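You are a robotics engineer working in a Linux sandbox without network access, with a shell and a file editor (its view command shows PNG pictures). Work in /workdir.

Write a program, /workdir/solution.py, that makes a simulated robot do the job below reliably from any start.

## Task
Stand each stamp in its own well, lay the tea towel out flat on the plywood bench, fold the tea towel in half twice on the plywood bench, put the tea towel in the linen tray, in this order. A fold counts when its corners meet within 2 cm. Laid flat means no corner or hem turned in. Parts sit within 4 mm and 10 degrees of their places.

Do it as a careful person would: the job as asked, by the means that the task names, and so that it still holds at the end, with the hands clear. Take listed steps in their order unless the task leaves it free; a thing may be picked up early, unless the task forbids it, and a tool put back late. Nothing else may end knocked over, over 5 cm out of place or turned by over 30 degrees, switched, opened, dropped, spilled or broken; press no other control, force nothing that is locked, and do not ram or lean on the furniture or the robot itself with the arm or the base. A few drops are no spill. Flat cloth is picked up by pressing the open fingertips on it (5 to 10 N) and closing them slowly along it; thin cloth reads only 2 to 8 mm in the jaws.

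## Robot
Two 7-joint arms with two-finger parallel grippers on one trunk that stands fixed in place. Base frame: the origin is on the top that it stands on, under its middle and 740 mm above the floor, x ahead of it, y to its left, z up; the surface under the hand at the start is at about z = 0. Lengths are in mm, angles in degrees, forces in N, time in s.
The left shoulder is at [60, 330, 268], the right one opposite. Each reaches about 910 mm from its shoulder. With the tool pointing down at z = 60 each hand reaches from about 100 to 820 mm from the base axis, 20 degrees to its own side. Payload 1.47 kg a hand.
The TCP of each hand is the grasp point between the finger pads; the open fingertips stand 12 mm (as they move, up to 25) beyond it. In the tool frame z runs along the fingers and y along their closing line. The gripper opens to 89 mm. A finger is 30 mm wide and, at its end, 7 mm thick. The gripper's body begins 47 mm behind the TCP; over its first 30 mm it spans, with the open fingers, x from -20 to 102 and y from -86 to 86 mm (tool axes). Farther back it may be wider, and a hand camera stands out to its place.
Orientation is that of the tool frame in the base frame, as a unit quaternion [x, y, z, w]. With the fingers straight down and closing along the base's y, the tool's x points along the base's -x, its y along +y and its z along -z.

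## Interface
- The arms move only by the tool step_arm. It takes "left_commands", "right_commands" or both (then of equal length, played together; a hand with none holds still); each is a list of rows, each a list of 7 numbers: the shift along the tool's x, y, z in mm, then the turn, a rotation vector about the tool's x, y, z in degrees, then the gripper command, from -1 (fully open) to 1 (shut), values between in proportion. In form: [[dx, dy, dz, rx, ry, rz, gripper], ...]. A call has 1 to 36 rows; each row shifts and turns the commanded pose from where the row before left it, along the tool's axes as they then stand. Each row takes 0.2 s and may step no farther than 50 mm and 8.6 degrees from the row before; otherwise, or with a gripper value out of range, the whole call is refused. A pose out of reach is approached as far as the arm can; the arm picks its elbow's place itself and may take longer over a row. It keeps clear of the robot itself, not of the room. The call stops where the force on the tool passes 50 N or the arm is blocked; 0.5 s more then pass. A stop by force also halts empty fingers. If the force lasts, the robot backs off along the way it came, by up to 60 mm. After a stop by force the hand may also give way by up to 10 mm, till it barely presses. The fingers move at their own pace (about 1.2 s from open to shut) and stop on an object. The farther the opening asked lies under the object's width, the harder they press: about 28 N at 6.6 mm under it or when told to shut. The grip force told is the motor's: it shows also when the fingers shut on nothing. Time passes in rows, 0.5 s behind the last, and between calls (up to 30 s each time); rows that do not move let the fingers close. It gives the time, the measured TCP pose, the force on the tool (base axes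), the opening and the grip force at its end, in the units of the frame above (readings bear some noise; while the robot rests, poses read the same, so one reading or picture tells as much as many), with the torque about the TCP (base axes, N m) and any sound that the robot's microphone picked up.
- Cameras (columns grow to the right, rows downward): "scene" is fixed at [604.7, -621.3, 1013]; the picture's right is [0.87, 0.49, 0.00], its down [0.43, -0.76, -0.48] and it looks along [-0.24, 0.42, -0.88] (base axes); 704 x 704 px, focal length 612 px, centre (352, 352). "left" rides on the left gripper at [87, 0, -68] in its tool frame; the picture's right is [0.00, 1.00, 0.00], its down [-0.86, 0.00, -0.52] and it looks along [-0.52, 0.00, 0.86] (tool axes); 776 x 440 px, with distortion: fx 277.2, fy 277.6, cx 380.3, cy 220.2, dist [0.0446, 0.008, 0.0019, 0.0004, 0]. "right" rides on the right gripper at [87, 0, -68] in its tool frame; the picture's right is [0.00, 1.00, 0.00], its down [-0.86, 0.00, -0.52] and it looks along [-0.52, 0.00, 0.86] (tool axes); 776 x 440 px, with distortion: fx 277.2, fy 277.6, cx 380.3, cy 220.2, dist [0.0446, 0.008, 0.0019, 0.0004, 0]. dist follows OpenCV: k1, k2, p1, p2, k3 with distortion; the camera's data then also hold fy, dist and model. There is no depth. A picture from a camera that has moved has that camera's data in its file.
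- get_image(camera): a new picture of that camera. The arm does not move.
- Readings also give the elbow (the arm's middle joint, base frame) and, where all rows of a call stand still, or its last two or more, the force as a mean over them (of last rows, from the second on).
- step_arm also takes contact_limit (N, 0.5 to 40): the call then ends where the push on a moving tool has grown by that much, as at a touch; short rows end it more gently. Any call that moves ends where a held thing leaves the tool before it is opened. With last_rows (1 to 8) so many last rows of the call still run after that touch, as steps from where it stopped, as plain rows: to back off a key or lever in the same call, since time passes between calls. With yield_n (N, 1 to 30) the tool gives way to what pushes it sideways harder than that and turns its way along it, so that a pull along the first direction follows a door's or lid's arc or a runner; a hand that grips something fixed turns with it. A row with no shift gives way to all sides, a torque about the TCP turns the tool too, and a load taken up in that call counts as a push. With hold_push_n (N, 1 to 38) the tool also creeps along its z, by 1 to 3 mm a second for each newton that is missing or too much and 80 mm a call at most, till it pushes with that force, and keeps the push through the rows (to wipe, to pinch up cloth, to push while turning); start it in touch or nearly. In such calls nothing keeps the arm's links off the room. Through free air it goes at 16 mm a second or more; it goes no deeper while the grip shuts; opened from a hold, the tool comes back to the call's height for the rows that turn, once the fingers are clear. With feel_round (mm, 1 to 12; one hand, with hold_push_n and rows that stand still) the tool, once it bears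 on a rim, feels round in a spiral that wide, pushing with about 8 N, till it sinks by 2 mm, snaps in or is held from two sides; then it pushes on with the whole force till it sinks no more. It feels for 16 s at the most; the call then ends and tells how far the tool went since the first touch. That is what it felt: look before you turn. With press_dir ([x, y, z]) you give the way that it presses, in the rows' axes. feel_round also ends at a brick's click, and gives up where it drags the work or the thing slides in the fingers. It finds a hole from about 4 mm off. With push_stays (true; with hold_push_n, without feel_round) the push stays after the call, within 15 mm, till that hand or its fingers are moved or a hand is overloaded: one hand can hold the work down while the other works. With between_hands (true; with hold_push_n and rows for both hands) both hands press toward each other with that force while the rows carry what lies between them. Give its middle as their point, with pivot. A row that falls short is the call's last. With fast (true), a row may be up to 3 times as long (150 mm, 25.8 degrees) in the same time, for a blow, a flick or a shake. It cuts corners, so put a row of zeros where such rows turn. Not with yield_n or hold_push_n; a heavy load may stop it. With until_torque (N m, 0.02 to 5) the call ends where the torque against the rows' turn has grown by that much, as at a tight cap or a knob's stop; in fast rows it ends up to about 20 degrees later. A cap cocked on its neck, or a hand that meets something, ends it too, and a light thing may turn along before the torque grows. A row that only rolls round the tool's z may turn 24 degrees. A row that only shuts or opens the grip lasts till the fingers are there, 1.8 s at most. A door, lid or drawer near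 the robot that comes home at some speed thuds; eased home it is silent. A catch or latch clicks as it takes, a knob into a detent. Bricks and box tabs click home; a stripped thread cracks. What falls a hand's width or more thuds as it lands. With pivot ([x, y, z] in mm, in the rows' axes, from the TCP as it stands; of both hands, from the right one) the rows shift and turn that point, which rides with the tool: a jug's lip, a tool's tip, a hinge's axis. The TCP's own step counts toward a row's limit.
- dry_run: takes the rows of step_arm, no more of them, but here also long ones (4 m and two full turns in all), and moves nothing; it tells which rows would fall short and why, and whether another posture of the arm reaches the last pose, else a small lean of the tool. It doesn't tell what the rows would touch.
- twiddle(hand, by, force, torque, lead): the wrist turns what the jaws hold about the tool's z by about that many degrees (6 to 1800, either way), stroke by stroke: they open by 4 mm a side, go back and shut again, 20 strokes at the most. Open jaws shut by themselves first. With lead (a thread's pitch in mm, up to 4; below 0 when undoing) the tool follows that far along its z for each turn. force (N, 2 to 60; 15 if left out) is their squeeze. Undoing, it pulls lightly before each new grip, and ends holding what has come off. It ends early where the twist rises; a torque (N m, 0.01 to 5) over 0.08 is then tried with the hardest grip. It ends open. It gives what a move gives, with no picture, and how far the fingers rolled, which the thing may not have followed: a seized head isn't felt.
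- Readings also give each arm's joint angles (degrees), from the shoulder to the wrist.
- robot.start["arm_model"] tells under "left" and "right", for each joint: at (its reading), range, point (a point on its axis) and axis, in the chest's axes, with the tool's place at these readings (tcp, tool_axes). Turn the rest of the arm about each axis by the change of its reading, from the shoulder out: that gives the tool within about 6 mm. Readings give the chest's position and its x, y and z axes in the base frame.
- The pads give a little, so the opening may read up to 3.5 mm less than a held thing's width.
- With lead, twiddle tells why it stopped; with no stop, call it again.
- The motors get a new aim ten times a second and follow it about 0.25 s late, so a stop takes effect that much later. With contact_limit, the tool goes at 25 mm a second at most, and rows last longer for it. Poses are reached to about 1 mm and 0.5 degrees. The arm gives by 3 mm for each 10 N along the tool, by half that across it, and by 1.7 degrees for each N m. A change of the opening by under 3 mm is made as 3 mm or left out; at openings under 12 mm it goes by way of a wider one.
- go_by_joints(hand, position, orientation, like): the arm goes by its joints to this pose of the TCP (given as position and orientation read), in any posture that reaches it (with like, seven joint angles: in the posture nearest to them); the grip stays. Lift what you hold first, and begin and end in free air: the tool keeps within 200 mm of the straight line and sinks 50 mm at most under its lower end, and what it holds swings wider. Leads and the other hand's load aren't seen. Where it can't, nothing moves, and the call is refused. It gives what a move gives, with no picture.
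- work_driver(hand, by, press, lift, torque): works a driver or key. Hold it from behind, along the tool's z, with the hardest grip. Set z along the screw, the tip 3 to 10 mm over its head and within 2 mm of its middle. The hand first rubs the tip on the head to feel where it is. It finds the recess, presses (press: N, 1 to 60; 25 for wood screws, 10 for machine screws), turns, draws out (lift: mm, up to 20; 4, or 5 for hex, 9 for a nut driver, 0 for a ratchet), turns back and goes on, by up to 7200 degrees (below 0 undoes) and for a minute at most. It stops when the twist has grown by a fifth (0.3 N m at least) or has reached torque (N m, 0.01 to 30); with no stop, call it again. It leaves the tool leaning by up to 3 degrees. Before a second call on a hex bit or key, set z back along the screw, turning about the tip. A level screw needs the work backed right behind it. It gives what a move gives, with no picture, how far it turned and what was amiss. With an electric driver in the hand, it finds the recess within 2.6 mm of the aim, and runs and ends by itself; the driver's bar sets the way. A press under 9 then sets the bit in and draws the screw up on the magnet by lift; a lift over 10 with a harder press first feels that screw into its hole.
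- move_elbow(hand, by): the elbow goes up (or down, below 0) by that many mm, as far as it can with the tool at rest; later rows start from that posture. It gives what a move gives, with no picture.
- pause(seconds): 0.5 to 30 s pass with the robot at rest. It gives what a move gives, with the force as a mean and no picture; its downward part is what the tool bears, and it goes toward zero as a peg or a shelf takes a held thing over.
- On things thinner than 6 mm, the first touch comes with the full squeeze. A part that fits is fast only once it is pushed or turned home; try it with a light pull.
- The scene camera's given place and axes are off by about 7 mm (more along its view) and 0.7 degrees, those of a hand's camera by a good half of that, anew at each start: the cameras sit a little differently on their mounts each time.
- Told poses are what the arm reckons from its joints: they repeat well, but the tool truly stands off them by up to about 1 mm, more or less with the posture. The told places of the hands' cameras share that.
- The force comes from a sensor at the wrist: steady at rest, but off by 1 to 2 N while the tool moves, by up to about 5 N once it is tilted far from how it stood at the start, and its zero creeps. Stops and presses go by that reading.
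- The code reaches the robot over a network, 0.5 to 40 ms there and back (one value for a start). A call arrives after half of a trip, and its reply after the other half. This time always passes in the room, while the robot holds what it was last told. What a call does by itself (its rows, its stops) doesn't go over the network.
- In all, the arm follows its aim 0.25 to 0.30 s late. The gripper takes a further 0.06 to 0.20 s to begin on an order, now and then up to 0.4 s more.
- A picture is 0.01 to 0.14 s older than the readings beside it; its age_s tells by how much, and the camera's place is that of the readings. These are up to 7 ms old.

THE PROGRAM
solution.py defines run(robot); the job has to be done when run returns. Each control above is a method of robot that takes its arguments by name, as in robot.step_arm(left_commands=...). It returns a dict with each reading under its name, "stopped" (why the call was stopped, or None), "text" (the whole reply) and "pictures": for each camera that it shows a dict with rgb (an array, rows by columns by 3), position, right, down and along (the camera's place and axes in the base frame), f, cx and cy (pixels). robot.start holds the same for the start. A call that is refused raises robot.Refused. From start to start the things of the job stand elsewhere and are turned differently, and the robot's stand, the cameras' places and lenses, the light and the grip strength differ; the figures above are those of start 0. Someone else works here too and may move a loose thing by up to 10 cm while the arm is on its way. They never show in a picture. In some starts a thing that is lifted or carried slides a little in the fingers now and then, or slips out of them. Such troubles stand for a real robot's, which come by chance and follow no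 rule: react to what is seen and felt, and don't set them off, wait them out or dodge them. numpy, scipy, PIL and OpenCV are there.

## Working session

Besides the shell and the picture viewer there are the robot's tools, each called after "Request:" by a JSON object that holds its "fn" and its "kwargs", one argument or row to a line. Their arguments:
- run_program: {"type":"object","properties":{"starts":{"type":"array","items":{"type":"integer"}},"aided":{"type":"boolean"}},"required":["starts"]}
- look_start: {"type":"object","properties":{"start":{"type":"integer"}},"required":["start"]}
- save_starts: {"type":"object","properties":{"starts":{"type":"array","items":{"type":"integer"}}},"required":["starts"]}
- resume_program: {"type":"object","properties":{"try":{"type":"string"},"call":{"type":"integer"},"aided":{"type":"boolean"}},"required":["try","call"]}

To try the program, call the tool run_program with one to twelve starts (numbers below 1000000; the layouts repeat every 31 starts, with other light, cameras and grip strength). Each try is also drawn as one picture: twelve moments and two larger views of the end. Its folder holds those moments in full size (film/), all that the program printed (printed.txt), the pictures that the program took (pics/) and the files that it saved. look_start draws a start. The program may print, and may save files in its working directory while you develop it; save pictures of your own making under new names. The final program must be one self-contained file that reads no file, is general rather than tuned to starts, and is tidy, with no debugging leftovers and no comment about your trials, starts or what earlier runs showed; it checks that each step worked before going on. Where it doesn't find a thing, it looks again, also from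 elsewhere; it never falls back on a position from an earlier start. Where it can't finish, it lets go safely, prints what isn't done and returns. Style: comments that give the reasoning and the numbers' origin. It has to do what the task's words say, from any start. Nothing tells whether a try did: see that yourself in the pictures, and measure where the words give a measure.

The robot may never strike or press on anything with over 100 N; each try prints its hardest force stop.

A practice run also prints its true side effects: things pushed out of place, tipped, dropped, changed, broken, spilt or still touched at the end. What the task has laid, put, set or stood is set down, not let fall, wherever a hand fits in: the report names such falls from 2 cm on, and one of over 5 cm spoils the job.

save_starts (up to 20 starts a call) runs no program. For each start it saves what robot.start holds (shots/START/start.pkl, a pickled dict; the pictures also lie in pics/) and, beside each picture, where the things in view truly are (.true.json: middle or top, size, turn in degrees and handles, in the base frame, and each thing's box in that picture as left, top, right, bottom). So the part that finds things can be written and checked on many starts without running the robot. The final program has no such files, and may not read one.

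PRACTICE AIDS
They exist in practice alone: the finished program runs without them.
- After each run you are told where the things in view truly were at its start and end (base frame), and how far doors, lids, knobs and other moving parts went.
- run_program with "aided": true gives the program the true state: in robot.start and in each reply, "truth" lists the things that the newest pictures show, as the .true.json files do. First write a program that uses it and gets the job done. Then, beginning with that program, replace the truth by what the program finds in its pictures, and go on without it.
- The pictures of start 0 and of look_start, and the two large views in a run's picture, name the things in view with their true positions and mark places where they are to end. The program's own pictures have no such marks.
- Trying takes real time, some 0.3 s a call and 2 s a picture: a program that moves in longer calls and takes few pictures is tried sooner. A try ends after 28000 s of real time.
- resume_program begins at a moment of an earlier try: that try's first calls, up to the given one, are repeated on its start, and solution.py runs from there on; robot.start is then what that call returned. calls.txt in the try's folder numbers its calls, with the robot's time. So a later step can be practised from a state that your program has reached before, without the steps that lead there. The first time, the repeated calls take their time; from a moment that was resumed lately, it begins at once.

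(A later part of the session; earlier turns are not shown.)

```bash
cd /workdir && cat src/50_arms.py; cat s1.py; cat r3.py
```

```text
# ---------------------------------------------------------------- the arms

LEFT, RIGHT = "left", "right"
SHOULDER = {LEFT: np.array([60.0, 330.0]), RIGHT: np.array([60.0, -330.0])}
SHOULDER_HEIGHT = 268.0
WRIST, WRIST_OFFSET = 247.0, 76.0  # the wrist's bend lies that far behind the TCP and beside the tool's axis
DOWN = np.diag([-1.0, 1.0, -1.0])  # the tool's axes with the fingers straight down, at yaw 0
WIDE = 89.0                        # the gripper's full opening
TIP = 24.5                         # from the TCP to the ends of nearly shut fingers
CAMERA = np.array([87.0, 0.0, -68.0])  # the hand camera in the tool's axes


class Trouble(Exception):
    """A step didn't go as planned. The caller looks again and tries anew."""


def pose(point, yaw, opening, pitch=0.0, roll=0.0):
    """A hand's pose as seven numbers that can be interpolated. The camera looks along the yaw's
    heading from behind the fingers; a pitch above 0 leans the hand over with the camera on top."""
    return np.array([*point, yaw, pitch, roll, opening], float)


def tool_axes(p):
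    return Rotation.from_euler("ZYX", p[3:6], degrees=True).as_matrix() @ DOWN


def pose_of(position, axes, about_yaw, opening):
    yaw, pitch, roll = Rotation.from_matrix(axes @ DOWN).as_euler("ZYX", degrees=True)
    return pose(position, nearest(yaw, about_yaw), opening, pitch, roll)


def changed(p, z=None, opening=None, up=0.0, back=0.0):
    """A pose at another height or opening, raised, or drawn back along the fingers."""
    p = p.copy()
    p[:3] += np.array([0, 0, up]) - back * tool_axes(p)[:, 2]
    p[2] = p[2] if z is None else z
    p[6] = p[6] if opening is None else opening
    return p


def finger_length(opening):
    """From the TCP to the fingertips, which swing on an arc as they close."""
    return 12 + (TIP - 11.5) * np.sqrt(max(1 - (opening / WIDE) ** 2, 0))


def easy_yaw(hand, point):
    """The yaw at which the wrist is in the middle of its 175 degrees to either side."""
    return bearing(np.asarray(point)[:2] - SHOULDER[hand]) - 180


def tip_pose(hand, tip, yaw, opening, lean=(0.0, 0.0), level=False):
    """The pose with the fingertips at a point. The hand's top leans by `lean` (degrees toward x and y), and
    by as much more as the arm needs: upper arm and forearm make 649 mm, the elbow folds no tighter than
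    to 245 mm, and with a high wrist nearer than 300 mm it would stick out behind, at the wall.
    With `level` the hand only leans so that both fingertips stay equally high."""
    away = tip[:2] - SHOULDER[hand]
    toward = heading(yaw) if level else unit(away) if np.linalg.norm(away) > 450 else heading(0)
    for more in sorted(range(-40, 41), key=abs):
        axes = spin(np.cross([0, 0, 1], [*lean + more * toward, 0])) @ tool_axes(pose([0, 0, 0], yaw, 0))
        wrist = tip - (TIP + WRIST) * axes[:, 2] - [*SHOULDER[hand], SHOULDER_HEIGHT]
        along = wrist @ axes[:, 2]
        stretch = np.hypot(np.sqrt(wrist @ wrist - along ** 2) - WRIST_OFFSET, along)
        if np.hypot(*wrist[:2]) > 245 + 55 * ramp(wrist[2], 0, 180) and stretch < 635:
            break
    return pose_of(tip - TIP * axes[:, 2] + [0, 0, 15 * abs(axes[2, 0])], axes, yaw, opening)


class Arms:
    """Both arms, moved by poses. step_arm counts from the pose last commanded, and its readings
    scatter by 0.3 mm, so that pose is kept here and only drawn a little toward each reading."""

    def __init__(self, robot):
        self.robot, self.now = robot, robot.start
        self.mount = {hand: np.zeros(6) for hand in SHOULDER}
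        self.poses = {hand: self.reading(hand, self.width(hand)) for hand in SHOULDER}

    def width(self, hand):
        return self.now[hand + "_gripper_width"]

    def force(self, hand):
        return np.array(self.now[hand + "_force"], float)

    def pose(self, hand):
        return self.poses[hand].copy()

    def tip(self, hand):
        return changed(self.pose(hand), back=-TIP)[:3]

    def reading(self, hand, opening):
        """The measured pose, with the yaw counted on through full turns as the wrist has it."""
        position = self.now[hand + "_position"]
        wrist = self.now[hand + "_joint angles"][6] * (1 if hand == LEFT else -1)
        axes = Rotation.from_quat(self.now[hand + "_orientation"]).as_matrix()
        return pose_of(position, axes, easy_yaw(hand, position) + wrist, opening)

    def step(self, paths, **options):
        """One call of step_arm. Returns None on arrival, or else why it ended early."""
        self.now = self.robot.step_arm(
            **{hand + "_commands": self.rows(hand, path) for hand, path in paths.items()}, **options)
        ended, pressing = self.now["stopped"], "hold_push_n" in options
        for hand, path in paths.items():
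            off = self.reading(hand, path[-1][6]) - path[-1]
            off[3] = off[3] if abs(off[3]) < 270 else nearest(off[3], 0)
            if not (ended or pressing) and (np.linalg.norm(off[:3]) > 8 or np.abs(off[3:6]).max() > 5):
                ended = "the %s arm fell short" % hand
            self.poses[hand] = path[-1] + off * (1.0 if ended or pressing else 0.25)
        trace(self, paths)  #DBG
        return ended

    def rows(self, hand, poses):
        here = self.pose(hand)
        position, axes, rows = here[:3], tool_axes(here), []
        for p in poses:
            shift = (p[:3] - position) @ axes
            turn = Rotation.from_matrix(axes.T @ tool_axes(p)).as_rotvec(degrees=True)
            shift *= 49.5 / max(49.5, np.linalg.norm(shift))
            turn *= 8.55 / max(8.55, np.linalg.norm(turn))
            rows.append(np.round([*shift, *turn, np.clip(1 - 2 * p[6] / WIDE, -1, 1)], 4).tolist())
            position, axes = position + axes @ shift, axes @ spin(turn)
        return rows

    def between(self, paths, step):
        """Rows of all these hands' poses, up to `step` mm and a row's turn apart."""
        points = np.array([[self.pose(hand), *path] for hand, path in paths.items()]).swapaxes(0, 1)
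        poses = []
        for start, change in zip(points, np.diff(points, axis=0)):
            rows = int(np.ceil(max(1, np.linalg.norm(change[:, :3], axis=1).max() / step,
                                   np.abs(change[:, 3:6]).sum(1).max() / 8.4) - 1e-6))
            poses += [start + change * (row + 1) / rows for row in range(rows)]
        return np.array(poses)

    def move(self, paths, step=45.0, **options):
        """Take one hand or both through lists of poses, at up to `step` mm a row.
        Returns None on arrival, or else why the move ended early."""
        poses = self.between(paths, step)
        for first in range(0, len(poses), 35):
            part = poses[first:first + 35]
            if not options:
                part = np.concatenate([part, part[-1:]])  # a row of rest lets the late arm catch up
            ended = self.step({hand: part[:, i] for i, hand in enumerate(paths)}, **options)
            if ended and not self.now["stopped"]:  # an arm that only lagged gets there with a second call
                note("     short", self.now["text"][:200].replace("\n", " "))  #DBG
                here = np.array([self.pose(hand) for hand in paths])
                part = part[np.abs(part - here)[..., :6].sum((1, 2)).argmin():]
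                ended = self.step({hand: part[:, i] for i, hand in enumerate(paths)}, **options)
            if ended:
                return ended
        return None

    def raise_elbow(self, hand):
        """As the wrist turns, the elbow drifts sideways, toward the walls. At its highest it is back in line."""
        here = self.pose(hand)
        reach = (here[:3] - WRIST * tool_axes(here)[:, 2])[:2] - SHOULDER[hand]
        elbow = self.now[hand + "_elbow"][:2] - SHOULDER[hand]
        aside = turned(elbow, -bearing(reach))[1]
        if abs(aside) > 50 or hand == LEFT and min(aside, elbow[1]) > 18:  # the nearest wall is on the left
            before = self.now[hand + "_elbow"]  #DBG
            self.now = self.robot.move_elbow(hand=hand, by=150)
            note("     elbow", hand, int(aside), before, self.now[hand + "_elbow"], self.reading(hand, here[6]) - here, self.now["time"])  #DBG

    def wound(self, hand):
        """An elbow that has swung round the shoulder leaves the first and third joints turned against each other."""
        return abs(self.now[hand + "_joint angles"][2]) > 55

    def unwind(self, hand, aim):
        """Go by the joints to an upright pose, in the posture that has the elbow above the shoulder."""
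        easy, sign = easy_yaw(hand, aim), 1 if hand == LEFT else -1
        try:
            self.now = self.robot.go_by_joints(
                hand=hand, position=aim[:3].tolist(), orientation=Rotation.from_matrix(tool_axes(aim)).as_quat().tolist(),
                like=[-sign * (easy + 180), -10, 0, 120, 0, 70, sign * (aim[3] - easy)])
        except self.robot.Refused as refusal:
            say("EXP refused", refusal)  #DBG
            return
        self.poses[hand] = self.reading(hand, self.pose(hand)[6])
        note("EXP unwound", hand, self.now[hand + "_joint angles"]); trace(self, [hand])  #DBG

    def go(self, paths, step=45.0):
        """A move through free air, which has to arrive. The elbow drifts by 1 mm for each degree of a turn
        or each 6 mm sideways, so a long move is made in parts."""
        poses = self.between(paths, step)
        swing = np.cumsum((np.abs(np.diff(poses, axis=0, prepend=poses[:1])) * [0, 1 / 6, 0, 1, 0, 0, 0]).max((1, 2)))
        parts = int(swing[-1] // (65 if LEFT in paths else 110)) + 1
        for part in np.split(poses, np.searchsorted(swing, swing[-1] * np.arange(1, parts) / parts)):
            for i, hand in enumerate(paths):
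                if np.abs(part[:, i] - self.pose(hand))[:, :4].max() > 50:
                    self.raise_elbow(hand)
            stopped = self.move({hand: part[:, i] for i, hand in enumerate(paths)}, step)
            if stopped:
                raise Trouble(stopped)

    def grip(self, openings, **options):
        """Move only the fingers; such a row lasts till they are there."""
        self.step({hand: [changed(self.pose(hand), opening=opening)] for hand, opening in openings.items()},
                  **options)

    def travel(self, hand, aim, height):
        """Up to a height that clears everything, across, and down to a pose."""
        here = self.pose(hand)
        self.go({hand: [changed(here, z=max(here[2], height)), changed(aim, z=max(aim[2], height)), aim]})

    def look(self, hand):
        """A picture of the hand's camera, in which the places of its own fingers are known."""
        view = View(self.robot.get_image(camera=hand)["pictures"][hand], self.mount[hand])
        here, half = self.pose(hand), self.width(hand) / 2
        tip = finger_length(2 * half)
        for side in (-1, 1):
            finger = [[x, side * y, z] for x in (-15, 15) for y, z in
                      ((half, tip), (half + 9, tip), (half, -30), (half + 30, -30))]
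            view.cover(here[:3] + finger @ tool_axes(here).T)
        return view
from r3 import *
SS=(124,136,127,131,125,151,128,126,145,137,147)
def tipof(n,h):
    R=Rotation.from_quat(n[h+'_orientation']).as_matrix();return np.array(n[h+'_position'])+TIP*R[:,2],R
if __name__=='__main__':
  for s in SS:
    L=load(36,s);tags=[l.get('tag') for l in L];f=tags.index('folded');f2=tags.index('folded',f+1)
    held=[i for i in range(f,f2) if tags[i]=='held'][-1];ck=[i for i in range(f,f2) if tags[i]=='check'];ap=ck[-1]-1
    th,ta,tc,tf=[T_(L[i]) for i in (held,ap,ck[-1],f2)]
    low=np.argsort(ta[:,2])[:2];hi=np.argsort(ta[:,2])[2:];low=low[np.argsort(tf[low,2])];hi=hi[np.argsort(-tc[hi,0])][::-1]
    # A is the F1-upper layer
    pair={0:1,1:0,2:3,3:2};hi=np.array([ {0:3,3:0,1:2,2:1}[i] for i in low[::-1]])
    ax=L[ck[-1]]['axes'];M=np.eye(3);M[:2,:2]=ax
    tip,R=tipof(L[ck[-1]]['now'],'left');o=tc[low].mean(0)*[1,1,0]
    print(s,'jaws0',I((th[hi]-tipof(L[held]['now'],'left')[0])@tipof(L[held]['now'],'left')[1]),'jaws1',I((tc[hi]-tip)@R),'| tip',I(M@(tip-o)),'ly',I((tc[low]-o)@M.T),'held',I((tc[hi]-o)@M.T),'-> ly',I((tf[low]-o)@M.T),'held',I((tf[hi]-o)@M.T))
from q1 import *
import re
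def V_(l): return View(l['pic'],l.get('mount',np.zeros(6)))
def T_(l): return np.array(l['truth']['tea towel']['own_corners'],float)
def prep(r,s):
    L=load(r,s);tags=[l.get('tag') for l in L]
    if 'folded' not in tags: return None
    a=tags.index('apex');f=tags.index('folded');S=[l for l in L[:a] if l.get('tag')=='S']
    b=[t for m in L for n_,t in m['truth'].items() if n_=='stamp board'][0];bc=np.array((b.get('centre') or b['top'])[:2]);F=bc[0]+199
    seens=[sight(L,l).trace(F,[(bc,0.0,BOARD_SIZE)]) for l in S[-2:]]
    return L,tags,a,f,S[-2:],seens,F
def row(view,sheet,marks,z):
    shapes=whole_shapes(view,z/LAYER);own,pl=pairs_of(sheet,marks,shapes,45)
    if len(own)<2: return None
    a=(own-own.mean(0))@[1,1j];b=(pl-pl.mean(0))@[1,1j];lam=abs((b*np.conj(a)).sum())/(abs(a)**2).sum()
    cam=view.position;h=cam[2]-(cam[2]-z)/lam
    return own,pl,cam[:2]+(pl-cam[:2])/lam,h
if __name__=='__main__':
  for s in (4,7,27,2,13,6,14,21):
    L,tags,a,f,S,seens,F=prep(35,s)
    pre=seens[0] if seens[0].flatness()<=FLAT and s!=2 else seens[1]
    column=max((0,6),key=lambda c:pre.places[5*c:5*c+5,0].mean());P=Pattern(pre,pre.hem(column),pre.hem(6-column))
    post=seens[1];far,near=P.corners(post);old=P.far.copy(),P.near.copy()
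    ideal=rectangle(*TOWEL)[[0,3,1,2]];new=[]
    for k,(cols,g) in enumerate((((2,3),far),((-3,-2),near))):
        fit=Fit(P.sheet,P.part(cols,(-2,2)),post.shapes)
        for i in range(2):
            c=ideal[2*k+i];u,v=[fit.sheet.point(np.sign(c)*ax)-fit.sheet.middle for ax in np.eye(2)]
            new.append(c+turned(post.corner(g[i],u,v)-fit.points([c])[0],-fit.sheet.yaw))
    new=np.array(new);print(s,'dev before',I(np.vstack(old)-ideal),'after',I(new-ideal))
    idx=[i for i in range(a,f) if tags[i]=='check'][-1];ap=L[idx-1];ck=L[idx]
    fin=T_(L[f]);tc=T_(ck);low=np.argsort(tc[:,2])[:2];low=low[np.argsort(-tc[low,1])];hi=np.array([1,0,3,2])[low]
    for name,(pf,pn) in (('old',old),('new',(new[:2],new[2:]))):
        g=sheet_through(pn,T_(ap)[low,:2],-1);fa=Fit(g,P.part((-3,-2),(-2,2)),whole_shapes(V_(ap),1));ca=fa.points(pn)
        fc=Fit(fa.sheet,P.part((-3,-3),(-2,2)),whole_shapes(V_(ck),1));cc=fc.points(pn)
        laid=sheet_through(pf,cc,1);own,pl,cor,h=row(V_(ck),laid,P.part((1,1),(-2,2)),5.4)
        top=sheet_through(own,cor,1);top0=sheet_through(own,pl,1)
        print('   ',name,'apex err',I(T_(ap)[low,:2]-ca),'check err',I(tc[low,:2]-cc),fc.count,'moved',I(tc[low,:2]-T_(ap)[low,:2]),'h %.0f'%h,'pred',I(top.point(pf)-cc),'raw',I(top0.point(pf)-cc),'med',I((cor-laid.point(own)).mean(0)),'FINAL',I(fin[hi,:2]-fin[low,:2]))
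```

```bash
cd /workdir && sed -n 322,352p src/80_job.py; python3 s1.py; for s in 124 136 127 131 125 151 128 126 145 137 147; do echo "== $s"; grep -E "EXP (lay|F1|F2|T |apex|slant|hang)|over|TROUBLE" runs/036_start$s/printed.txt | cut -c1-150; done
```

```text
        """Bring the held end down over the lying one: ahead in the first fold, back in the second. Each end is
        given as its two corners and the marks next to it; `guess` is about where the lying one is.
        Returns the places for the hands over the lying corners, and the direction they came in.

        The hands come down a roof's slope, so that the part in the air hangs straight and pulls at nothing.
        Where the corners land is settled early, when the fold forms; the hands can change little at the end.
        So the print is checked on the way down, and if the fold isn't right, they go up and form it anew."""
        span, shift = self.cloth.span(), np.array(X["shift%d" % layers], float)
        for again in range(5)[::-1]:
            above = self.arms.look(LEFT)
            fit = Fit(guess, lying[1], whole_shapes(above, layers))
            tw("apex", mount=self.arms.mount[LEFT])  #DBG
            if fit.count < 3:
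                raise Undone("the tea towel shifted while it was folded")
            guess, corners = fit.sheet, fit.points(lying[0])
            across = unit(corners[0] - corners[1])
            axes = np.array([turned(across, -90 if layers == 1 else 90), across])
            ends = pair_at(corners.mean(0) + shift @ axes, bearing(across), span)
            say("EXP apex", fit.count, I(corners - [self.front, self.lane]), "true", I(near_true(self, corners, 1) - corners) if layers == 1 else I(own4()[own4()[:, 2] < 40, :2] - corners[0]))  #DBG
            way = [(ends - short * axes[0], *rest) for short, *rest in FOLD_WAYS[layers]]
            self.cloth.carry(way, 14.0)
            view = self.arms.look(LEFT)
            tw("check", mount=self.arms.mount[LEFT], lying=lying, held=held, corners=corners, axes=axes)  #DBG
            if layers == 1:
                miss = first_miss(view, guess, lying, held, axes[0])
            else:
                miss = second_miss([above, view], corners, held, axes)
            say("EXP lay", I(shift), "miss", I(miss), self.arms.now["time"])  #DBG
            if np.abs(miss).max() < 5 or not again:
                return ends - shift[0] * axes[0], axes[0]
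            self.cloth.carry(way[::-1], 14.0)
124 jaws0 [[0,1,-7],[-5,1,-25]] jaws1 [[-2,-1,-5],[-8,-1,-24]] | tip [-20,-20,33] ly [[2,1,1],[-2,-1,3]] held [[-21,-16,35],[-23,1,44]] -> ly [[2,1,1],[-2,-1,3]] held [[4,-11,6],[-1,2,14]]
136 jaws0 [[-4,0,-28],[-5,0,-13]] jaws1 [[-5,0,-27],[-3,0,-14]] | tip [-31,-25,34] ly [[2,-2,1],[-2,2,4]] held [[-31,-2,49],[-31,-13,41]] -> ly [[2,-2,1],[-3,3,4]] held [[13,3,6],[-6,-7,8]]
127 jaws0 [[-6,1,-30],[-13,0,-26]] jaws1 [[-12,0,-28],[-15,-1,-21]] | tip [-28,-19,34] ly [[4,0,1],[-4,0,3]] held [[-24,9,45],[-27,6,38]] -> ly [[4,0,1],[-4,0,3]] held [[11,1,6],[-6,-1,9]]
131 jaws0 [[2,0,-32],[-20,-1,-28]] jaws1 [[-7,0,-29],[-24,-1,-23]] | tip [-30,-15,33] ly [[13,1,1],[-13,-1,11]] held [[-29,10,48],[-33,18,32]] -> ly [[12,1,1],[-13,-2,10]] held [[16,8,11],[-8,10,18]]
125 jaws0 [[-6,0,-23],[-2,0,-19]] jaws1 [[-7,1,-24],[0,0,-20]] | tip [-12,-38,33] ly [[-3,-4,1],[3,4,3]] held [[-19,-17,45],[-16,-25,48]] -> ly [[-3,-4,1],[2,4,3]] held [[10,-11,4],[11,-17,7]]
151 jaws0 [[-5,1,-25],[-1,0,-23]] jaws1 [[-6,1,-25],[2,0,-23]] | tip [-19,-41,34] ly [[-5,-1,1],[5,1,8]] held [[-28,-21,47],[-24,-27,51]] -> ly [[-5,-1,1],[5,2,7]] held [[5,-10,5],[6,-14,6]]
128 jaws0 [[-7,1,-22],[4,-1,-19]] jaws1 [[-9,1,-21],[5,-1,-18]] | tip [-41,-33,33] ly [[-5,-1,1],[5,1,3]] held [[-42,-12,42],[-40,-24,50]] -> ly [[-5,-1,1],[5,1,3]] held [[10,-12,11],[-18,-9,12]]
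126 jaws0 [[2,1,-28],[-6,0,-23]] jaws1 [[0,0,-28],[-5,-1,-23]] | tip [-41,-29,33] ly [[6,1,1],[-6,-1,5]] held [[-43,-9,53],[-45,-10,46]] -> ly [[6,1,1],[-6,-1,6]] held [[-3,-2,13],[-9,-9,25]]
145 jaws0 [[-5,1,-26],[1,0,-27]] jaws1 [[-8,0,-26],[2,-1,-26]] | tip [-19,-39,34] ly [[-5,-1,1],[5,1,2]] held [[-26,-16,46],[-24,-23,53]] -> ly [[-5,-1,1],[4,1,2]] held [[4,-3,5],[6,-5,7]]
137 jaws0 [[-3,1,-22],[-2,1,-25]] jaws1 [[-3,1,-23],[-1,0,-25]] | tip [-32,-19,32] ly [[-1,-1,1],[1,1,3]] held [[-32,-1,46],[-32,-1,49]] -> ly [[-1,-1,1],[1,1,3]] held [[-2,7,5],[-7,8,14]]
147 jaws0 [[-4,-1,-34],[-6,0,-23]] jaws1 [[-3,-1,-34],[-8,0,-23]] | tip [-39,-30,33] ly [[7,-3,4],[-7,3,8]] held [[-41,-4,55],[-41,-8,44]] -> ly [[7,-4,5],[-7,3,8]] held [[9,2,16],[6,1,9]]
== 124
EXP hang slant 22.3
EXP slant 23.6 true 17.5 [435,441,308,310] [[0,0],[0,0],[1,1],[6,4]] 626.7
EXP slant -1.0 true -8.7 [430,429,309,313] [[-2,-1],[-1,0],[1,3],[5,4]] 654.3
EXP hang slant 4.6
EXP apex 10 [[-26,145],[-21,-164]] true [[4,-1],[1,-2]]
   over [-11,-31] 5
EXP lay [0,0] miss [-2,-5] 712.3
EXP F1 left [-1,-5,2] right [-12,-3,3]
EXP F1seen [331,215] fold [-3,5] true-est [[1,1],[-4,-1]] [6,-1,2] [3,-12,3]
EXP apex 6 [[-287,96],[-281,-118]] true [[7,0],[1,1]]
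   over [[-7,-5],[-10,-5]] slid 0.0
EXP lay [0,0] miss [-7,-5] 807.5
EXP apex 6 [[-286,96],[-284,-118]] true [[6,0],[0,1]]
   over [[0,0],[-3,0]] slid 0.7000000000000001
EXP lay [5,4] miss [-1,0] 815.4
EXP F2 D [5,1,-2] A [6,-11,3] B [2,3,11] MAX 16
EXP F2seen [218,159] [17, 5, 13, 12, 11, 13] true-est [[6,-5],[-7,3],[2,-5],[5,-1]] 5
== 136
EXP hang slant 23.5
EXP slant 23.1 true 25.1 [437,435,309,305] [[-5,-2],[-4,1],[0,0],[-1,3]] 511.2
EXP slant -1.1 true -5.1 [427,434,312,307] [[-3,-2],[-4,2],[3,-1],[-2,1]] 539.3
EXP hang slant 3.4
EXP apex 10 [[-23,162],[-28,-149]] true [[-4,-3],[0,1]]
   over [-24,-3] 5
EXP lay [0,0] miss [5,9] 598.5
EXP apex 10 [[-19,163],[-32,-149]] true [[-4,-3],[0,0]]
   over [-19,-10] 5
EXP lay [-4,-7] miss [4,5] 606.4
EXP F1 left [6,-2,3] right [11,-2,1]
EXP F1seen [334,219] fold [-1,-3] true-est [[1,-4],[-6,-2]] [1,5,3] [0,11,1]
EXP apex 6 [[-282,101],[-287,-117]] true [[-5,-8],[-2,-3]]
   over [[-5,1],[-7,1]] slid -1.0
EXP lay [0,0] miss [-4,1] 702.6
EXP F2 D [5,-5,-3] A [16,0,2] B [-3,-10,4] MAX 21
EXP F2seen [221,164] [21, 7, 15, 12, 12, 10] true-est [[8,16],[-5,-1],[1,7],[4,1]] 6
EXP T D [-6,4,-3] A [-1,7,1] B [-11,-8,4] MAX 18
== 127
EXP hang slant 22.6
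EXP slant 24.9 true 23.4 [438,437,309,308] [[-1,0],[-1,1],[3,0],[-1,3]] 488.9
EXP slant -4.3 true -4.3 [428,436,314,305] [[-1,-1],[-3,0],[1,1],[-1,3]] 517.1
EXP hang slant 3.6
EXP apex 10 [[-14,147],[-27,-160]] true [[-1,0],[0,-1]]
   over [-30,-15] 5
EXP lay [0,0] miss [-4,7] 575.5
EXP apex 10 [[-12,147],[-29,-161]] true [[-1,-1],[1,0]]
   over [-25,-21] 5
EXP lay [3,-6] miss [-4,3] 583.4
EXP F1 left [-1,-5,2] right [0,-8,1]
EXP F1seen [332,218] fold [3,1] true-est [[0,-1],[-5,0]] [5,0,2] [7,2,1]
EXP apex 6 [[-281,101],[-294,-115]] true [[-7,-3],[0,-5]]
   over [[-4,-5],[-7,-5]] slid -11.3
EXP lay [0,0] miss [7,-5] 682.2
EXP apex 6 [[-269,101],[-304,-113]] true [[-8,-2],[-1,-4]]
   over [[-16,-2],[-17,-2]] slid -8.666666666666668
EXP lay [-6,4] miss [-7,-2] 690.6
EXP apex 6 [[-260,100],[-312,-111]] true [[-8,-1],[-1,-4]]
   over [[-5,2],[-7,3]] slid -3.3333333333333335
EXP lay [0,6] miss [-2,2] 699.0
EXP F2 D [7,0,-2] A [15,1,3] B [-2,0,6] MAX 17
EXP F2seen [224,164] [17, 6, 14, 12, 9, 6] true-est [[6,17],[1,0],[4,9],[2,3]] 6
EXP T D [4,5,-2] A [-4,10,3] B [-2,-8,7] MAX 19
== 131
TROUBLE oblong stopped in row 6 (left hand): the held thing left the tool; the commanded pose is now the measured one [ 453.9  161.7  140.  -223.9    
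EXP hang slant 35.7
EXP slant 21.7 true 35.6 [437,425,297,303] [[-12,-7],[1,1],[-1,0],[0,2]] 545.4
EXP slant 2.0 true 14.6 [431,424,301,306] [[-12,-9],[-1,0],[0,-1],[-1,1]] 575.6
EXP hang slant 27.3
EXP apex 10 [[-21,166],[-27,-141]] true [[-3,0],[-1,3]]
   over [-28,8] 5
EXP lay [0,0] miss [9,14] 636.7
EXP apex 10 [[-10,165],[-37,-141]] true [[-4,1],[0,3]]
   over [-20,-3] 5
EXP lay [-7,-11] miss [7,8] 645.8
EXP apex 10 [[-9,165],[-39,-141]] true [[-4,1],[0,3]]
   over [-24,-21] 5
EXP lay [-13,-18] miss [-4,3] 653.6
EXP F1 left [-3,-25,10] right [0,-22,0]
EXP F1seen [337,218] fold [-1,0] true-est [[1,-6],[-8,1]] [25,1,10] [21,5,0]
EXP apex 6 [[-276,91],[-282,-123]] true [[-18,-8],[9,-10]]
   over [[-1,-4],[-1,-4]] slid -8.0
EXP lay [0,0] miss [7,-4] 752.5
EXP apex 6 [[-265,90],[-294,-122]] true [[-19,-6],[7,-10]]
   over [[-6,-2],[-7,-2]] slid -8.833333333333332
EXP lay [-6,3] miss [2,-2] 760.8
EXP F2 D [26,4,-9] A [30,10,1] B [6,12,8] MAX 31
EXP F2seen [221,161] [26, 27, 30, 29, 13, 15] true-est [[-1,27],[-3,2],[-8,25],[-15,0]] 5
EXP T D [9,23,-11] A [-9,19,28] B [9,2,8] MAX 43
== 125
EXP hang slant 27.2
EXP slant 27.4 true 28.6 [441,437,306,306] [[-1,1],[-3,-1],[-1,-2],[0,0]] 482.0
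EXP slant -7.3 true -5.2 [430,433,309,307] [[-1,-2],[-3,0],[-1,-2],[-1,-1]] 508.4
EXP hang slant 8.2
EXP apex 10 [[-19,143],[-22,-166]] true [[-2,-3],[-2,-3]]
   over [-6,-28] 5
EXP lay [0,0] miss [2,-5] 569.5
EXP apex 10 [[-21,143],[-18,-166]] true [[-2,-3],[-3,-2]]
   over [-12,-24] 5
EXP lay [-2,4] miss [1,-2] 577.3
EXP F1 left [5,4,1] right [3,5,1]
EXP F1seen [329,220] fold [-1,-1] true-est [[3,0],[-1,-1]] [-4,4,1] [-5,2,1]
EXP apex 6 [[-291,121],[-281,-97]] true [[4,3],[8,-3]]
   over [[-13,10],[-12,11]] slid 8.833333333333332
EXP lay [0,0] miss [-22,10] 675.4
EXP apex 6 [[-304,120],[-265,-95]] true [[4,4],[10,-2]]
   over [[1,3],[1,4]] slid 7.666666666666667
EXP lay [12,-8] miss [-7,3] 683.8
EXP apex 6 [[-314,117],[-254,-93]] true [[3,5],[10,-1]]
   over [[7,0],[7,0]] slid 6.5
EXP lay [18,-11] miss [0,0] 692.2
EXP F2 D [-5,-8,-2] A [9,-15,1] B [9,-21,4] MAX 23
EXP F2seen [228,160] [8, 6, 17, 19, 22, 15] true-est [[11,-7],[3,-10],[-7,6],[-1,5]] 6
EXP T D [-8,-5,-1] A [-14,9,2] B [-18,4,4] MAX 18
== 151
EXP hang slant 16.6
EXP slant 27.8 true 20.0 [435,435,304,305] [[-7,-4],[0,-1],[1,0],[0,3]] 541.7
EXP slant -3.9 true -10.7 [423,433,308,303] [[-5,-5],[1,-1],[2,0],[0,3]] 569.0
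EXP hang slant 12.3
EXP apex 10 [[-20,141],[-21,-167]] true [[2,-1],[0,1]]
   over [-6,-32] 5
EXP lay [0,0] miss [0,-7] 631.7
EXP apex 10 [[-26,141],[-13,-167]] true [[2,-1],[-1,1]]
   over [-11,-28] 5
EXP lay [0,5] miss [0,-4] 640.6
EXP F1 left [1,7,8] right [2,7,1]
EXP F1seen [328,217] fold [-1,1] true-est [[6,3],[0,-1]] [-7,1,7] [-7,2,1]
EXP apex 6 [[-295,116],[-280,-99]] true [[6,6],[14,3]]
   over [[17,12],[16,14]] slid 15.555555555555555
EXP lay [0,0] miss [1,12] 741.9
EXP apex 6 [[-313,114],[-268,-97]] true [[4,6],[13,4]]
   over [[15,2],[15,4]] slid 6.5
EXP lay [-1,-10] miss [9,2] 750.3
EXP apex 6 [[-324,111],[-261,-96]] true [[5,7],[15,6]]
   over [[-14,-4],[-14,-4]] slid -1.0
EXP lay [-8,-12] miss [-13,-4] 758.7
EXP apex 6 [[-327,109],[-254,-95]] true [[5,7],[14,6]]
   over [[-4,-1],[-3,-1]] slid 2.0
EXP lay [3,-8] miss [-6,-1] 767.0
EXP apex 6 [[-332,107],[-246,-92]] true [[4,7],[14,8]]
   over [[1,-1],[2,-1]] slid 2.0
EXP lay [7,-7] miss [-1,-1] 775.1
EXP F2 D [-10,-3,-6] A [1,-12,-2] B [1,-16,-1] MAX 17
EXP F2seen [227,161] [11, 5, 11, 17, 16, 13] true-est [[12,2],[7,-6],[-4,7],[1,5]] 6
TROUBLE 2 stopped in row 3 (right hand): the arm was blocked (forearm on something outside); the commanded pose is now the measure 877.5
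TROUBLE 2 the tea towel wasn't found 916.6
== 128
EXP hang slant 30.1
EXP hang slant 20.1
EXP slant 25.4 true 22.0 [438,438,308,311] [[-2,-2],[0,0],[0,-2],[2,3]] 657.9
EXP slant -3.2 true -7.6 [433,428,307,312] [[1,-2],[-1,-1],[0,0],[4,3]] 683.6
EXP hang slant 13.4
EXP apex 10 [[-25,149],[-17,-162]] true [[1,-1],[-3,0]]
   over [0,-22] 5
EXP lay [0,0] miss [8,-5] 743.4
EXP apex 10 [[-30,149],[-11,-162]] true [[2,-1],[-5,0]]
   over [-5,-20] 5
EXP lay [-7,4] miss [7,-3] 752.2
EXP apex 10 [[-34,149],[-8,-162]] true [[2,-1],[-4,1]]
   over [-15,-25] 5
EXP lay [-12,7] miss [-1,-1] 759.9
EXP F1 left [0,11,2] right [3,13,1]
EXP F1seen [324,218] fold [-3,-2] true-est [[5,2],[0,-3]] [-10,-1,2] [-13,1,1]
EXP apex 6 [[-286,93],[-274,-119]] true [[2,4],[12,4]]
   over [[21,4],[18,5]] slid -2.0
EXP lay [0,0] miss [23,4] 855.5
EXP apex 6 [[-288,94],[-279,-119]] true [[1,3],[11,4]]
   over [[8,1],[4,2]] slid -5.5
EXP lay [-12,-3] miss [13,1] 863.4
EXP apex 6 [[-286,95],[-283,-118]] true [[1,3],[11,2]]
   over [[-3,-1],[-6,1]] slid -6.5
EXP lay [-23,-3] miss [4,-1] 871.3
EXP F2 D [-11,-1,-2] A [4,-13,8] B [-24,-9,9] MAX 28
EXP F2seen [196,164] [27, 10, 19, 16, 27, 20] true-est [[-11,-19],[-7,8],[5,1],[1,-8]] 4
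== 126
EXP hang slant 32.0
EXP slant 26.9 true 20.6 [439,438,307,305] [[1,-3],[-4,1],[4,-2],[0,0]] 538.1
EXP slant -9.0 true -11.3 [433,428,306,308] [[-1,-2],[-2,-1],[3,-3],[0,0]] 568.6
EXP hang slant 12.1
EXP apex 10 [[-14,159],[-21,-152]] true [[-2,-2],[1,-1]]
   over [-25,0] 5
EXP lay [0,0] miss [6,10] 628.4
EXP apex 10 [[-9,159],[-24,-152]] true [[-2,-1],[1,-1]]
   over [-12,-7] 5
EXP lay [-5,-8] miss [9,4] 636.1
EXP apex 10 [[-9,159],[-24,-152]] true [[-2,-1],[1,-1]]
   over [-12,-13] 5
EXP lay [-12,-11] miss [6,2] 643.7
EXP apex 10 [[-10,159],[-23,-152]] true [[-1,-1],[0,-1]]
   over [-17,-19] 5
EXP lay [-17,-13] miss [1,1] 651.4
EXP F1 left [-4,-10,4] right [1,-7,11]
EXP F1seen [326,220] fold [-1,-5] true-est [[1,-7],[-1,-1]] [11,-2,4] [5,3,10]
EXP apex 6 [[-285,117],[-277,-101]] true [[-6,-6],[6,-8]]
   over [[12,6],[13,6]] slid 5.6000000000000005
EXP lay [0,0] miss [6,6] 745.1
EXP apex 6 [[-294,117],[-267,-100]] true [[-6,-7],[6,-8]]
   over [[6,1],[8,1]] slid 5.666666666666667
EXP lay [-5,-4] miss [1,1] 753.2
EXP F2 D [12,1,-5] A [3,-2,7] B [-3,-8,19] MAX 29
TROUBLE 2 the tea towel doesn't lie folded 803.0
== 145
EXP hang slant 19.4
EXP slant 25.8 true 19.2 [438,436,309,304] [[-7,-4],[-1,1],[1,-2],[2,2]] 535.5
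EXP slant -0.1 true -8.1 [427,433,311,306] [[-6,-4],[0,0],[0,0],[3,0]] 561.6
EXP hang slant 8.3
EXP apex 10 [[-16,144],[-13,-164]] true [[1,1],[-1,1]]
   over [-14,-40] 5
EXP lay [0,0] miss [-8,-7] 628.7
EXP apex 10 [[-23,144],[-5,-163]] true [[2,1],[0,1]]
   over [-16,-32] 5
EXP lay [6,5] miss [-5,-3] 639.0
EXP apex 10 [[-27,144],[-1,-163]] true [[2,1],[0,1]]
   over [-15,-27] 5
EXP lay [10,8] miss [-2,-2] 646.9
EXP F1 left [-1,8,2] right [0,6,2]
EXP F1seen [326,219] fold [4,2] true-est [[8,0],[1,-1]] [-7,0,0] [-7,-2,2]
EXP apex 6 [[-297,120],[-278,-97]] true [[7,1],[15,0]]
   over [[4,8],[7,8]] slid 11.0
EXP lay [0,0] miss [-7,8] 747.9
EXP apex 6 [[-312,122],[-264,-91]] true [[7,2],[16,2]]
   over [[5,1],[6,1]] slid 7.444444444444445
EXP lay [6,-7] miss [-2,1] 756.4
EXP F2 D [-9,-2,-1] A [0,-4,3] B [2,-6,5] MAX 13
EXP F2seen [224,165] [9, 1, 6, 12, 7, 11] true-est [[2,5],[-1,-4],[-3,7],[-3,6]] 6
EXP T D [3,-11,-1] A [-1,-4,4] B [-4,-4,6] MAX 12
== 137
EXP hang slant 25.0
EXP slant 26.0 true 22.7 [438,440,311,312] [[-2,0],[-2,1],[-2,0],[2,3]] 560.9
EXP slant -2.6 true -7.1 [433,426,309,314] [[-3,0],[-2,-1],[-1,2],[1,3]] 587.1
EXP hang slant 8.9
EXP apex 10 [[-19,149],[-14,-162]] true [[-1,0],[-4,1]]
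   over [-11,-30] 5
EXP lay [0,0] miss [-1,-4] 647.9
EXP F1 left [3,0,1] right [-3,2,2]
EXP F1seen [332,219] fold [-4,-2] true-est [[-1,0],[-6,3]] [-1,2,1] [-2,-4,2]
EXP apex 6 [[-284,99],[-277,-116]] true [[-1,1],[0,-2]]
   over [[3,-5],[2,-5]] slid -6.888888888888889
EXP lay [0,0] miss [10,-5] 750.9
EXP apex 6 [[-278,100],[-281,-115]] true [[-2,1],[-1,-2]]
   over [[-6,-2],[-7,-2]] slid 0.0
EXP lay [-8,4] miss [-6,-2] 759.2
EXP apex 6 [[-277,101],[-281,-114]] true [[-2,1],[-1,-2]]
   over [[-2,1],[-3,2]] slid 1.0
EXP lay [-3,6] miss [-3,1] 767.3
EXP F2 D [-2,-3,-2] A [-3,5,2] B [-8,6,11] MAX 16
EXP F2seen [226,159] [11, 4, 17, 5, 14, 9] true-est [[-3,-3],[-2,3],[-7,6],[-11,5]] 6
EXP T D [-129,-190,54] A [3,0,1] B [5,-6,7] MAX 237
== 147
EXP hang slant 36.3
EXP hang slant 18.8
EXP slant 23.5 true 27.8 [423,421,293,309] [[-2,-1],[-1,2],[2,-16],[6,2]] 570.2
EXP slant -1.0 true 0.5 [418,425,302,308] [[-1,0],[0,0],[0,-13],[5,2]] 596.4
EXP hang slant 5.2
EXP apex 10 [[-32,148],[-30,-168]] true [[5,-10],[4,3]]
   over [1,-13] 5
EXP lay [0,0] miss [13,-3] 656.4
EXP apex 10 [[-36,149],[-24,-168]] true [[5,-11],[0,2]]
   over [-8,-20] 5
EXP lay [-11,2] miss [5,-2] 664.3
EXP F1 left [-5,6,-3] right [-9,3,6]
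EXP F1seen [330,220] fold [1,4] true-est [[3,5],[-1,4]] [-6,-7,-3] [-3,-10,6]
EXP apex 6 [[-285,98],[-283,-112]] true [[0,2],[7,8]]
   over [[13,-2],[8,0]] slid 1.0
EXP lay [0,0] miss [12,-2] 762.9
EXP apex 6 [[-290,97],[-285,-112]] true [[1,2],[11,8]]
   over [[7,-1],[2,1]] slid 1.0
EXP lay [-9,1] miss [6,-1] 771.0
EXP apex 6 [[-292,98],[-285,-112]] true [[0,2],[12,8]]
   over [[4,0],[0,2]] slid 1.0
EXP lay [-14,3] miss [3,0] 779.0
EXP F2 D [-13,8,3] A [0,5,4] B [3,6,11] MAX 18
EXP F2seen [221,158] [8, 13, 16, 5, 13, 12] true-est [[10,-7],[8,-8],[3,-7],[7,-20]] 6
EXP T D [13,-18,7] A [4,-3,3] B [6,-4,11] MAX 23
```

```bash
cd /workdir && for s in 124 136 127 131 125 151 128 126 145 137 147 130; do echo "== $s"; grep -E "EXP (jaws|out|met)" runs/036_start$s/notes.txt | cut -c1-150; done; python3 - <<'E'
import numpy as np
D=np.array([(0,20,-4),(-7,-9,-2),(-6,-4,-6.5),(4,12,4.5),(5,17,7),(7,10,12),(-13,2,-8.5),(8,12,7),(0,19,1),(2,12,4.5)])
A=np.column_stack([D[:,:2],np.ones(len(D))]);c=np.linalg.lstsq(A,D[:,2],rcond=None)[0];print(c,(A@c-D[:,2]).std())
E
```

```text
== 124
EXP out 15 16 [[-3,0],[-1,0]] true [[0,-2],[-6,-2]]
EXP jaws l 2.0 [[-1,0,-24]]
EXP jaws r 2.0 [[0,-1,-26]]
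EXP out 19 20 [[-1,0],[-1,3]] true [[-1,-4],[0,-1]]
EXP jaws l 1.6 [[4,0,-17]]
EXP jaws r 1.6 [[3,0,-23]]
EXP out 12 13 [[0,1],[-3,1]] true [[-7,5],[-1,209]]
EXP jaws l 2.4 [[-5,1,-25],[0,1,-7]]
EXP jaws r 3.6 []
EXP out 4 4 [[0,0],[0,0]] true [[1,-2],[1,160]]
EXP jaws l 4.4 [[5,4,-32],[-12,3,-35],[-1,2,-28],[0,1,-32]]
EXP jaws r 8.0 []
== 136
EXP out 19 21 [[2,1],[-1,2]] true [[-2,1],[-2,-4]]
EXP jaws l 2.0 [[6,0,-20]]
EXP jaws r 1.6 [[1,0,-23]]
EXP out 20 22 [[0,-1],[1,0]] true [[-3,-2],[-2,2]]
EXP jaws l 2.0 [[0,0,-20]]
EXP jaws r 2.0 [[5,-1,-19]]
EXP out 14 16 [[2,0],[-1,0]] true [[-7,5],[-4,209]]
EXP jaws l 2.4 [[-4,0,-27],[-5,0,-12]]
EXP jaws r 2.8 []
EXP out 6 7 [[0,2],[2,1]] true [[1,2],[-9,150]]
EXP jaws l 4.4 [[4,5,-45],[-6,5,-28],[-4,2,-37],[1,3,-33]]
EXP jaws r 10.0 []
== 127
EXP out 19 21 [[1,2],[0,2]] true [[0,4],[-2,-2]]
EXP jaws l 2.0 [[6,1,-25]]
EXP jaws r 1.6 [[4,1,-23]]
EXP out 19 22 [[-5,0],[0,1]] true [[0,-3],[-3,0]]
EXP jaws l 2.0 [[0,0,-20]]
EXP jaws r 2.0 [[5,-3,-23]]
EXP out 13 15 [[0,1],[-2,1]] true [[-5,3],[-9,217]]
EXP jaws l 2.3 [[-7,1,-29],[-14,1,-25]]
EXP jaws r 2.3 []
EXP out 6 7 [[-4,4],[0,3]] true [[0,0],[-4,152]]
EXP jaws l 4.8 [[-6,7,-50],[-5,5,-31],[-8,3,-43],[-8,4,-37]]
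EXP jaws r 4.8 []
== 131
EXP out 19 21 [[0,0],[-2,1]] true [[-2,3],[0,1]]
EXP jaws l 1.5 [[3,1,-25]]
EXP jaws r 1.9 [[4,1,-18]]
EXP out 18 21 [[-3,0],[-1,1]] true [[-7,-9],[-1,2]]
EXP jaws l 1.9 [[-13,1,-12]]
EXP jaws r 8.1 [[-13,4,-24]]
EXP out 10 14 [[5,-2],[2,-4]] true [[-2,6],[-19,222]]
EXP jaws l 2.2 [[2,1,-32],[-20,1,-28]]
EXP jaws r 3.0 []
EXP out 4 6 [[-2,0],[-3,0]] true [[-6,4],[-16,150]]
EXP jaws l 5.2 [[-12,2,-65],[-9,3,-39],[-14,-24,-47],[-22,3,-30]]
EXP jaws r 4.4 []
== 125
EXP out 15 18 [[-4,-2],[1,-1]] true [[-2,0],[-4,-1]]
EXP jaws l 2.0 [[0,0,-22]]
EXP jaws r 2.0 [[4,-2,-24]]
EXP out 21 23 [[-2,1],[-4,1]] true [[0,-4],[-2,1]]
EXP jaws l 2.0 [[3,2,-20]]
EXP jaws r 2.0 [[-1,1,-22]]
EXP out 11 12 [[-1,1],[-3,0]] true [[0,-4],[2,212]]
EXP jaws l 2.4 [[-2,1,-19],[-6,1,-23]]
EXP jaws r 2.8 []
EXP out 6 6 [[-3,4],[1,4]] true [[-3,4],[0,143]]
EXP jaws l 4.4 [[7,3,-25],[-1,2,-18],[-10,5,-31],[-8,4,-33]]
EXP jaws r 7.6 []
== 151
EXP out 16 17 [[-1,-1],[0,0]] true [[0,3],[-2,1]]
EXP jaws l 2.1 [[3,0,-25]]
EXP jaws r 2.1 [[4,-2,-22]]
EXP out 21 22 [[-2,-1],[-3,-2]] true [[-1,-3],[1,4]]
EXP jaws l 2.1 [[1,2,-24]]
EXP jaws r 2.1 [[3,0,-20]]
EXP out 11 12 [[-1,1],[-3,0]] true [[-3,-1],[4,211]]
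EXP jaws l 2.3 [[0,1,-22],[-4,2,-24]]
EXP jaws r 2.3 []
EXP out 5 5 [[-2,3],[2,3]] true [[-2,4],[3,148]]
EXP jaws l 4.8 [[9,3,-33],[5,2,-22],[-4,5,-32],[-1,4,-31]]
EXP jaws r 7.1 []
== 128
EXP out 19 21 [[1,-1],[-3,1]] true [[-3,-1],[-2,-1]]
EXP jaws l 5.6 [[-10,-3,-21]]
EXP jaws r 2.0 [[2,0,-20]]
EXP out 20 22 [[-2,-2],[2,0]] true [[0,0],[-5,-2]]
EXP jaws l 1.6 [[1,0,-24]]
EXP jaws r 2.0 [[-1,-1,-27]]
EXP out 19 21 [[0,-3],[-1,-1]] true [[0,-2],[-2,2]]
EXP jaws l 7.2 [[-11,-4,-23]]
EXP jaws r 2.0 [[4,0,-15]]
EXP out 12 14 [[1,0],[0,-2]] true [[5,-3],[6,217]]
EXP jaws l 2.8 [[4,1,-18],[-7,3,-22]]
EXP jaws r 2.4 []
== 126
EXP out 16 18 [[-3,1],[-2,0]] true [[0,-3],[0,-2]]
EXP jaws l 2.1 [[0,0,-23]]
EXP jaws r 2.1 [[1,0,-24]]
EXP out 19 20 [[0,0],[0,1]] true [[1,-6],[-2,-1]]
EXP jaws l 2.1 [[-10,-1,-16]]
EXP jaws r 2.1 [[1,-3,-24]]
EXP out 11 15 [[1,-1],[-2,-1]] true [[3,-1],[-3,212]]
EXP jaws l 2.4 [[2,2,-28],[-6,1,-22]]
EXP jaws r 2.7 []
== 145
EXP out 17 20 [[-4,0],[0,2]] true [[2,-1],[-2,-1]]
EXP jaws l 2.0 [[5,0,-20]]
EXP jaws r 2.0 [[5,-1,-24]]
EXP out 23 25 [[-2,-2],[-4,-1]] true [[-2,-2],[4,5]]
EXP met 678.0 stopped in row 8 (left hand): the force on the tool changed by as much as was asked; the commanded pose now lies on the row's line, as f
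EXP jaws l 1.7 [[-10,0,-23]]
EXP jaws r 1.7 [[-1,-1,-19]]
EXP out 11 13 [[0,-2],[-4,-4]] true [[3,0],[0,216]]
EXP jaws l 2.7 [[1,2,-26],[-5,2,-25]]
EXP jaws r 2.4 []
EXP out 5 7 [[-4,6],[2,5]] true [[1,3],[-7,146]]
EXP jaws l 4.4 [[-2,3,-31],[-4,2,-20],[-2,4,-29],[-4,3,-29]]
EXP jaws r 8.5 []
== 137
EXP out 18 20 [[-2,-2],[-3,-1]] true [[-2,1],[-4,4]]
EXP jaws l 2.0 [[-2,0,-25]]
EXP jaws r 2.0 [[0,1,-19]]
EXP out 18 21 [[-2,-2],[-5,-1]] true [[-1,2],[1,3]]
EXP jaws l 2.0 [[3,2,-22]]
EXP jaws r 2.0 [[1,0,-17]]
EXP out 12 15 [[1,-2],[-3,-4]] true [[-4,5],[-3,221]]
EXP jaws l 2.8 [[-2,1,-25],[-3,2,-22]]
EXP jaws r 2.4 []
EXP out 6 7 [[-5,2],[-2,1]] true [[-3,2],[-4,157]]
EXP jaws l 3.2 [[-3,3,-24],[-8,2,-30],[-14,2,-33],[-9,-20,-17]]
EXP jaws r 3.6 []
== 147
EXP out 19 21 [[1,2],[-3,3]] true [[-6,2],[-1,0]]
EXP jaws l 2.0 [[2,2,-24]]
EXP jaws r 2.0 [[1,0,-21]]
EXP out 19 21 [[-3,-2],[0,-1]] true [[-6,-8],[-3,1]]
EXP jaws l 2.0 [[-13,0,-13]]
EXP jaws r 2.0 [[-26,-2,-22]]
EXP out 18 21 [[0,0],[-1,0]] true [[-2,0],[1,2]]
EXP jaws l 2.0 [[3,2,-19]]
EXP jaws r 2.0 [[3,0,-18]]
EXP out 11 13 [[0,1],[-3,0]] true [[-5,-2],[-2,211]]
EXP jaws l 2.8 [[-4,1,-33],[-6,2,-23]]
EXP jaws r 2.8 []
EXP out 4 5 [[-2,3],[3,4]] true [[4,-6],[4,138]]
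EXP jaws l 4.4 [[11,4,-29],[7,4,-26],[2,2,-25],[11,2,-11]]
EXP jaws r 5.6 []
== 130
EXP out 19 21 [[1,1],[-1,0]] true [[1,-2],[1,0]]
EXP jaws l 11.5 [[-9,-6,-22]]
EXP jaws r 1.6 [[8,1,-12]]
EXP out 19 20 [[0,1],[1,2]] true [[-1,-2],[-2,0]]
EXP jaws l 1.6 [[7,0,-17]]
EXP jaws r 1.6 [[4,0,-24]]
[ 1.03746359 -0.16128906  2.96773047] 2.415012584613908
```

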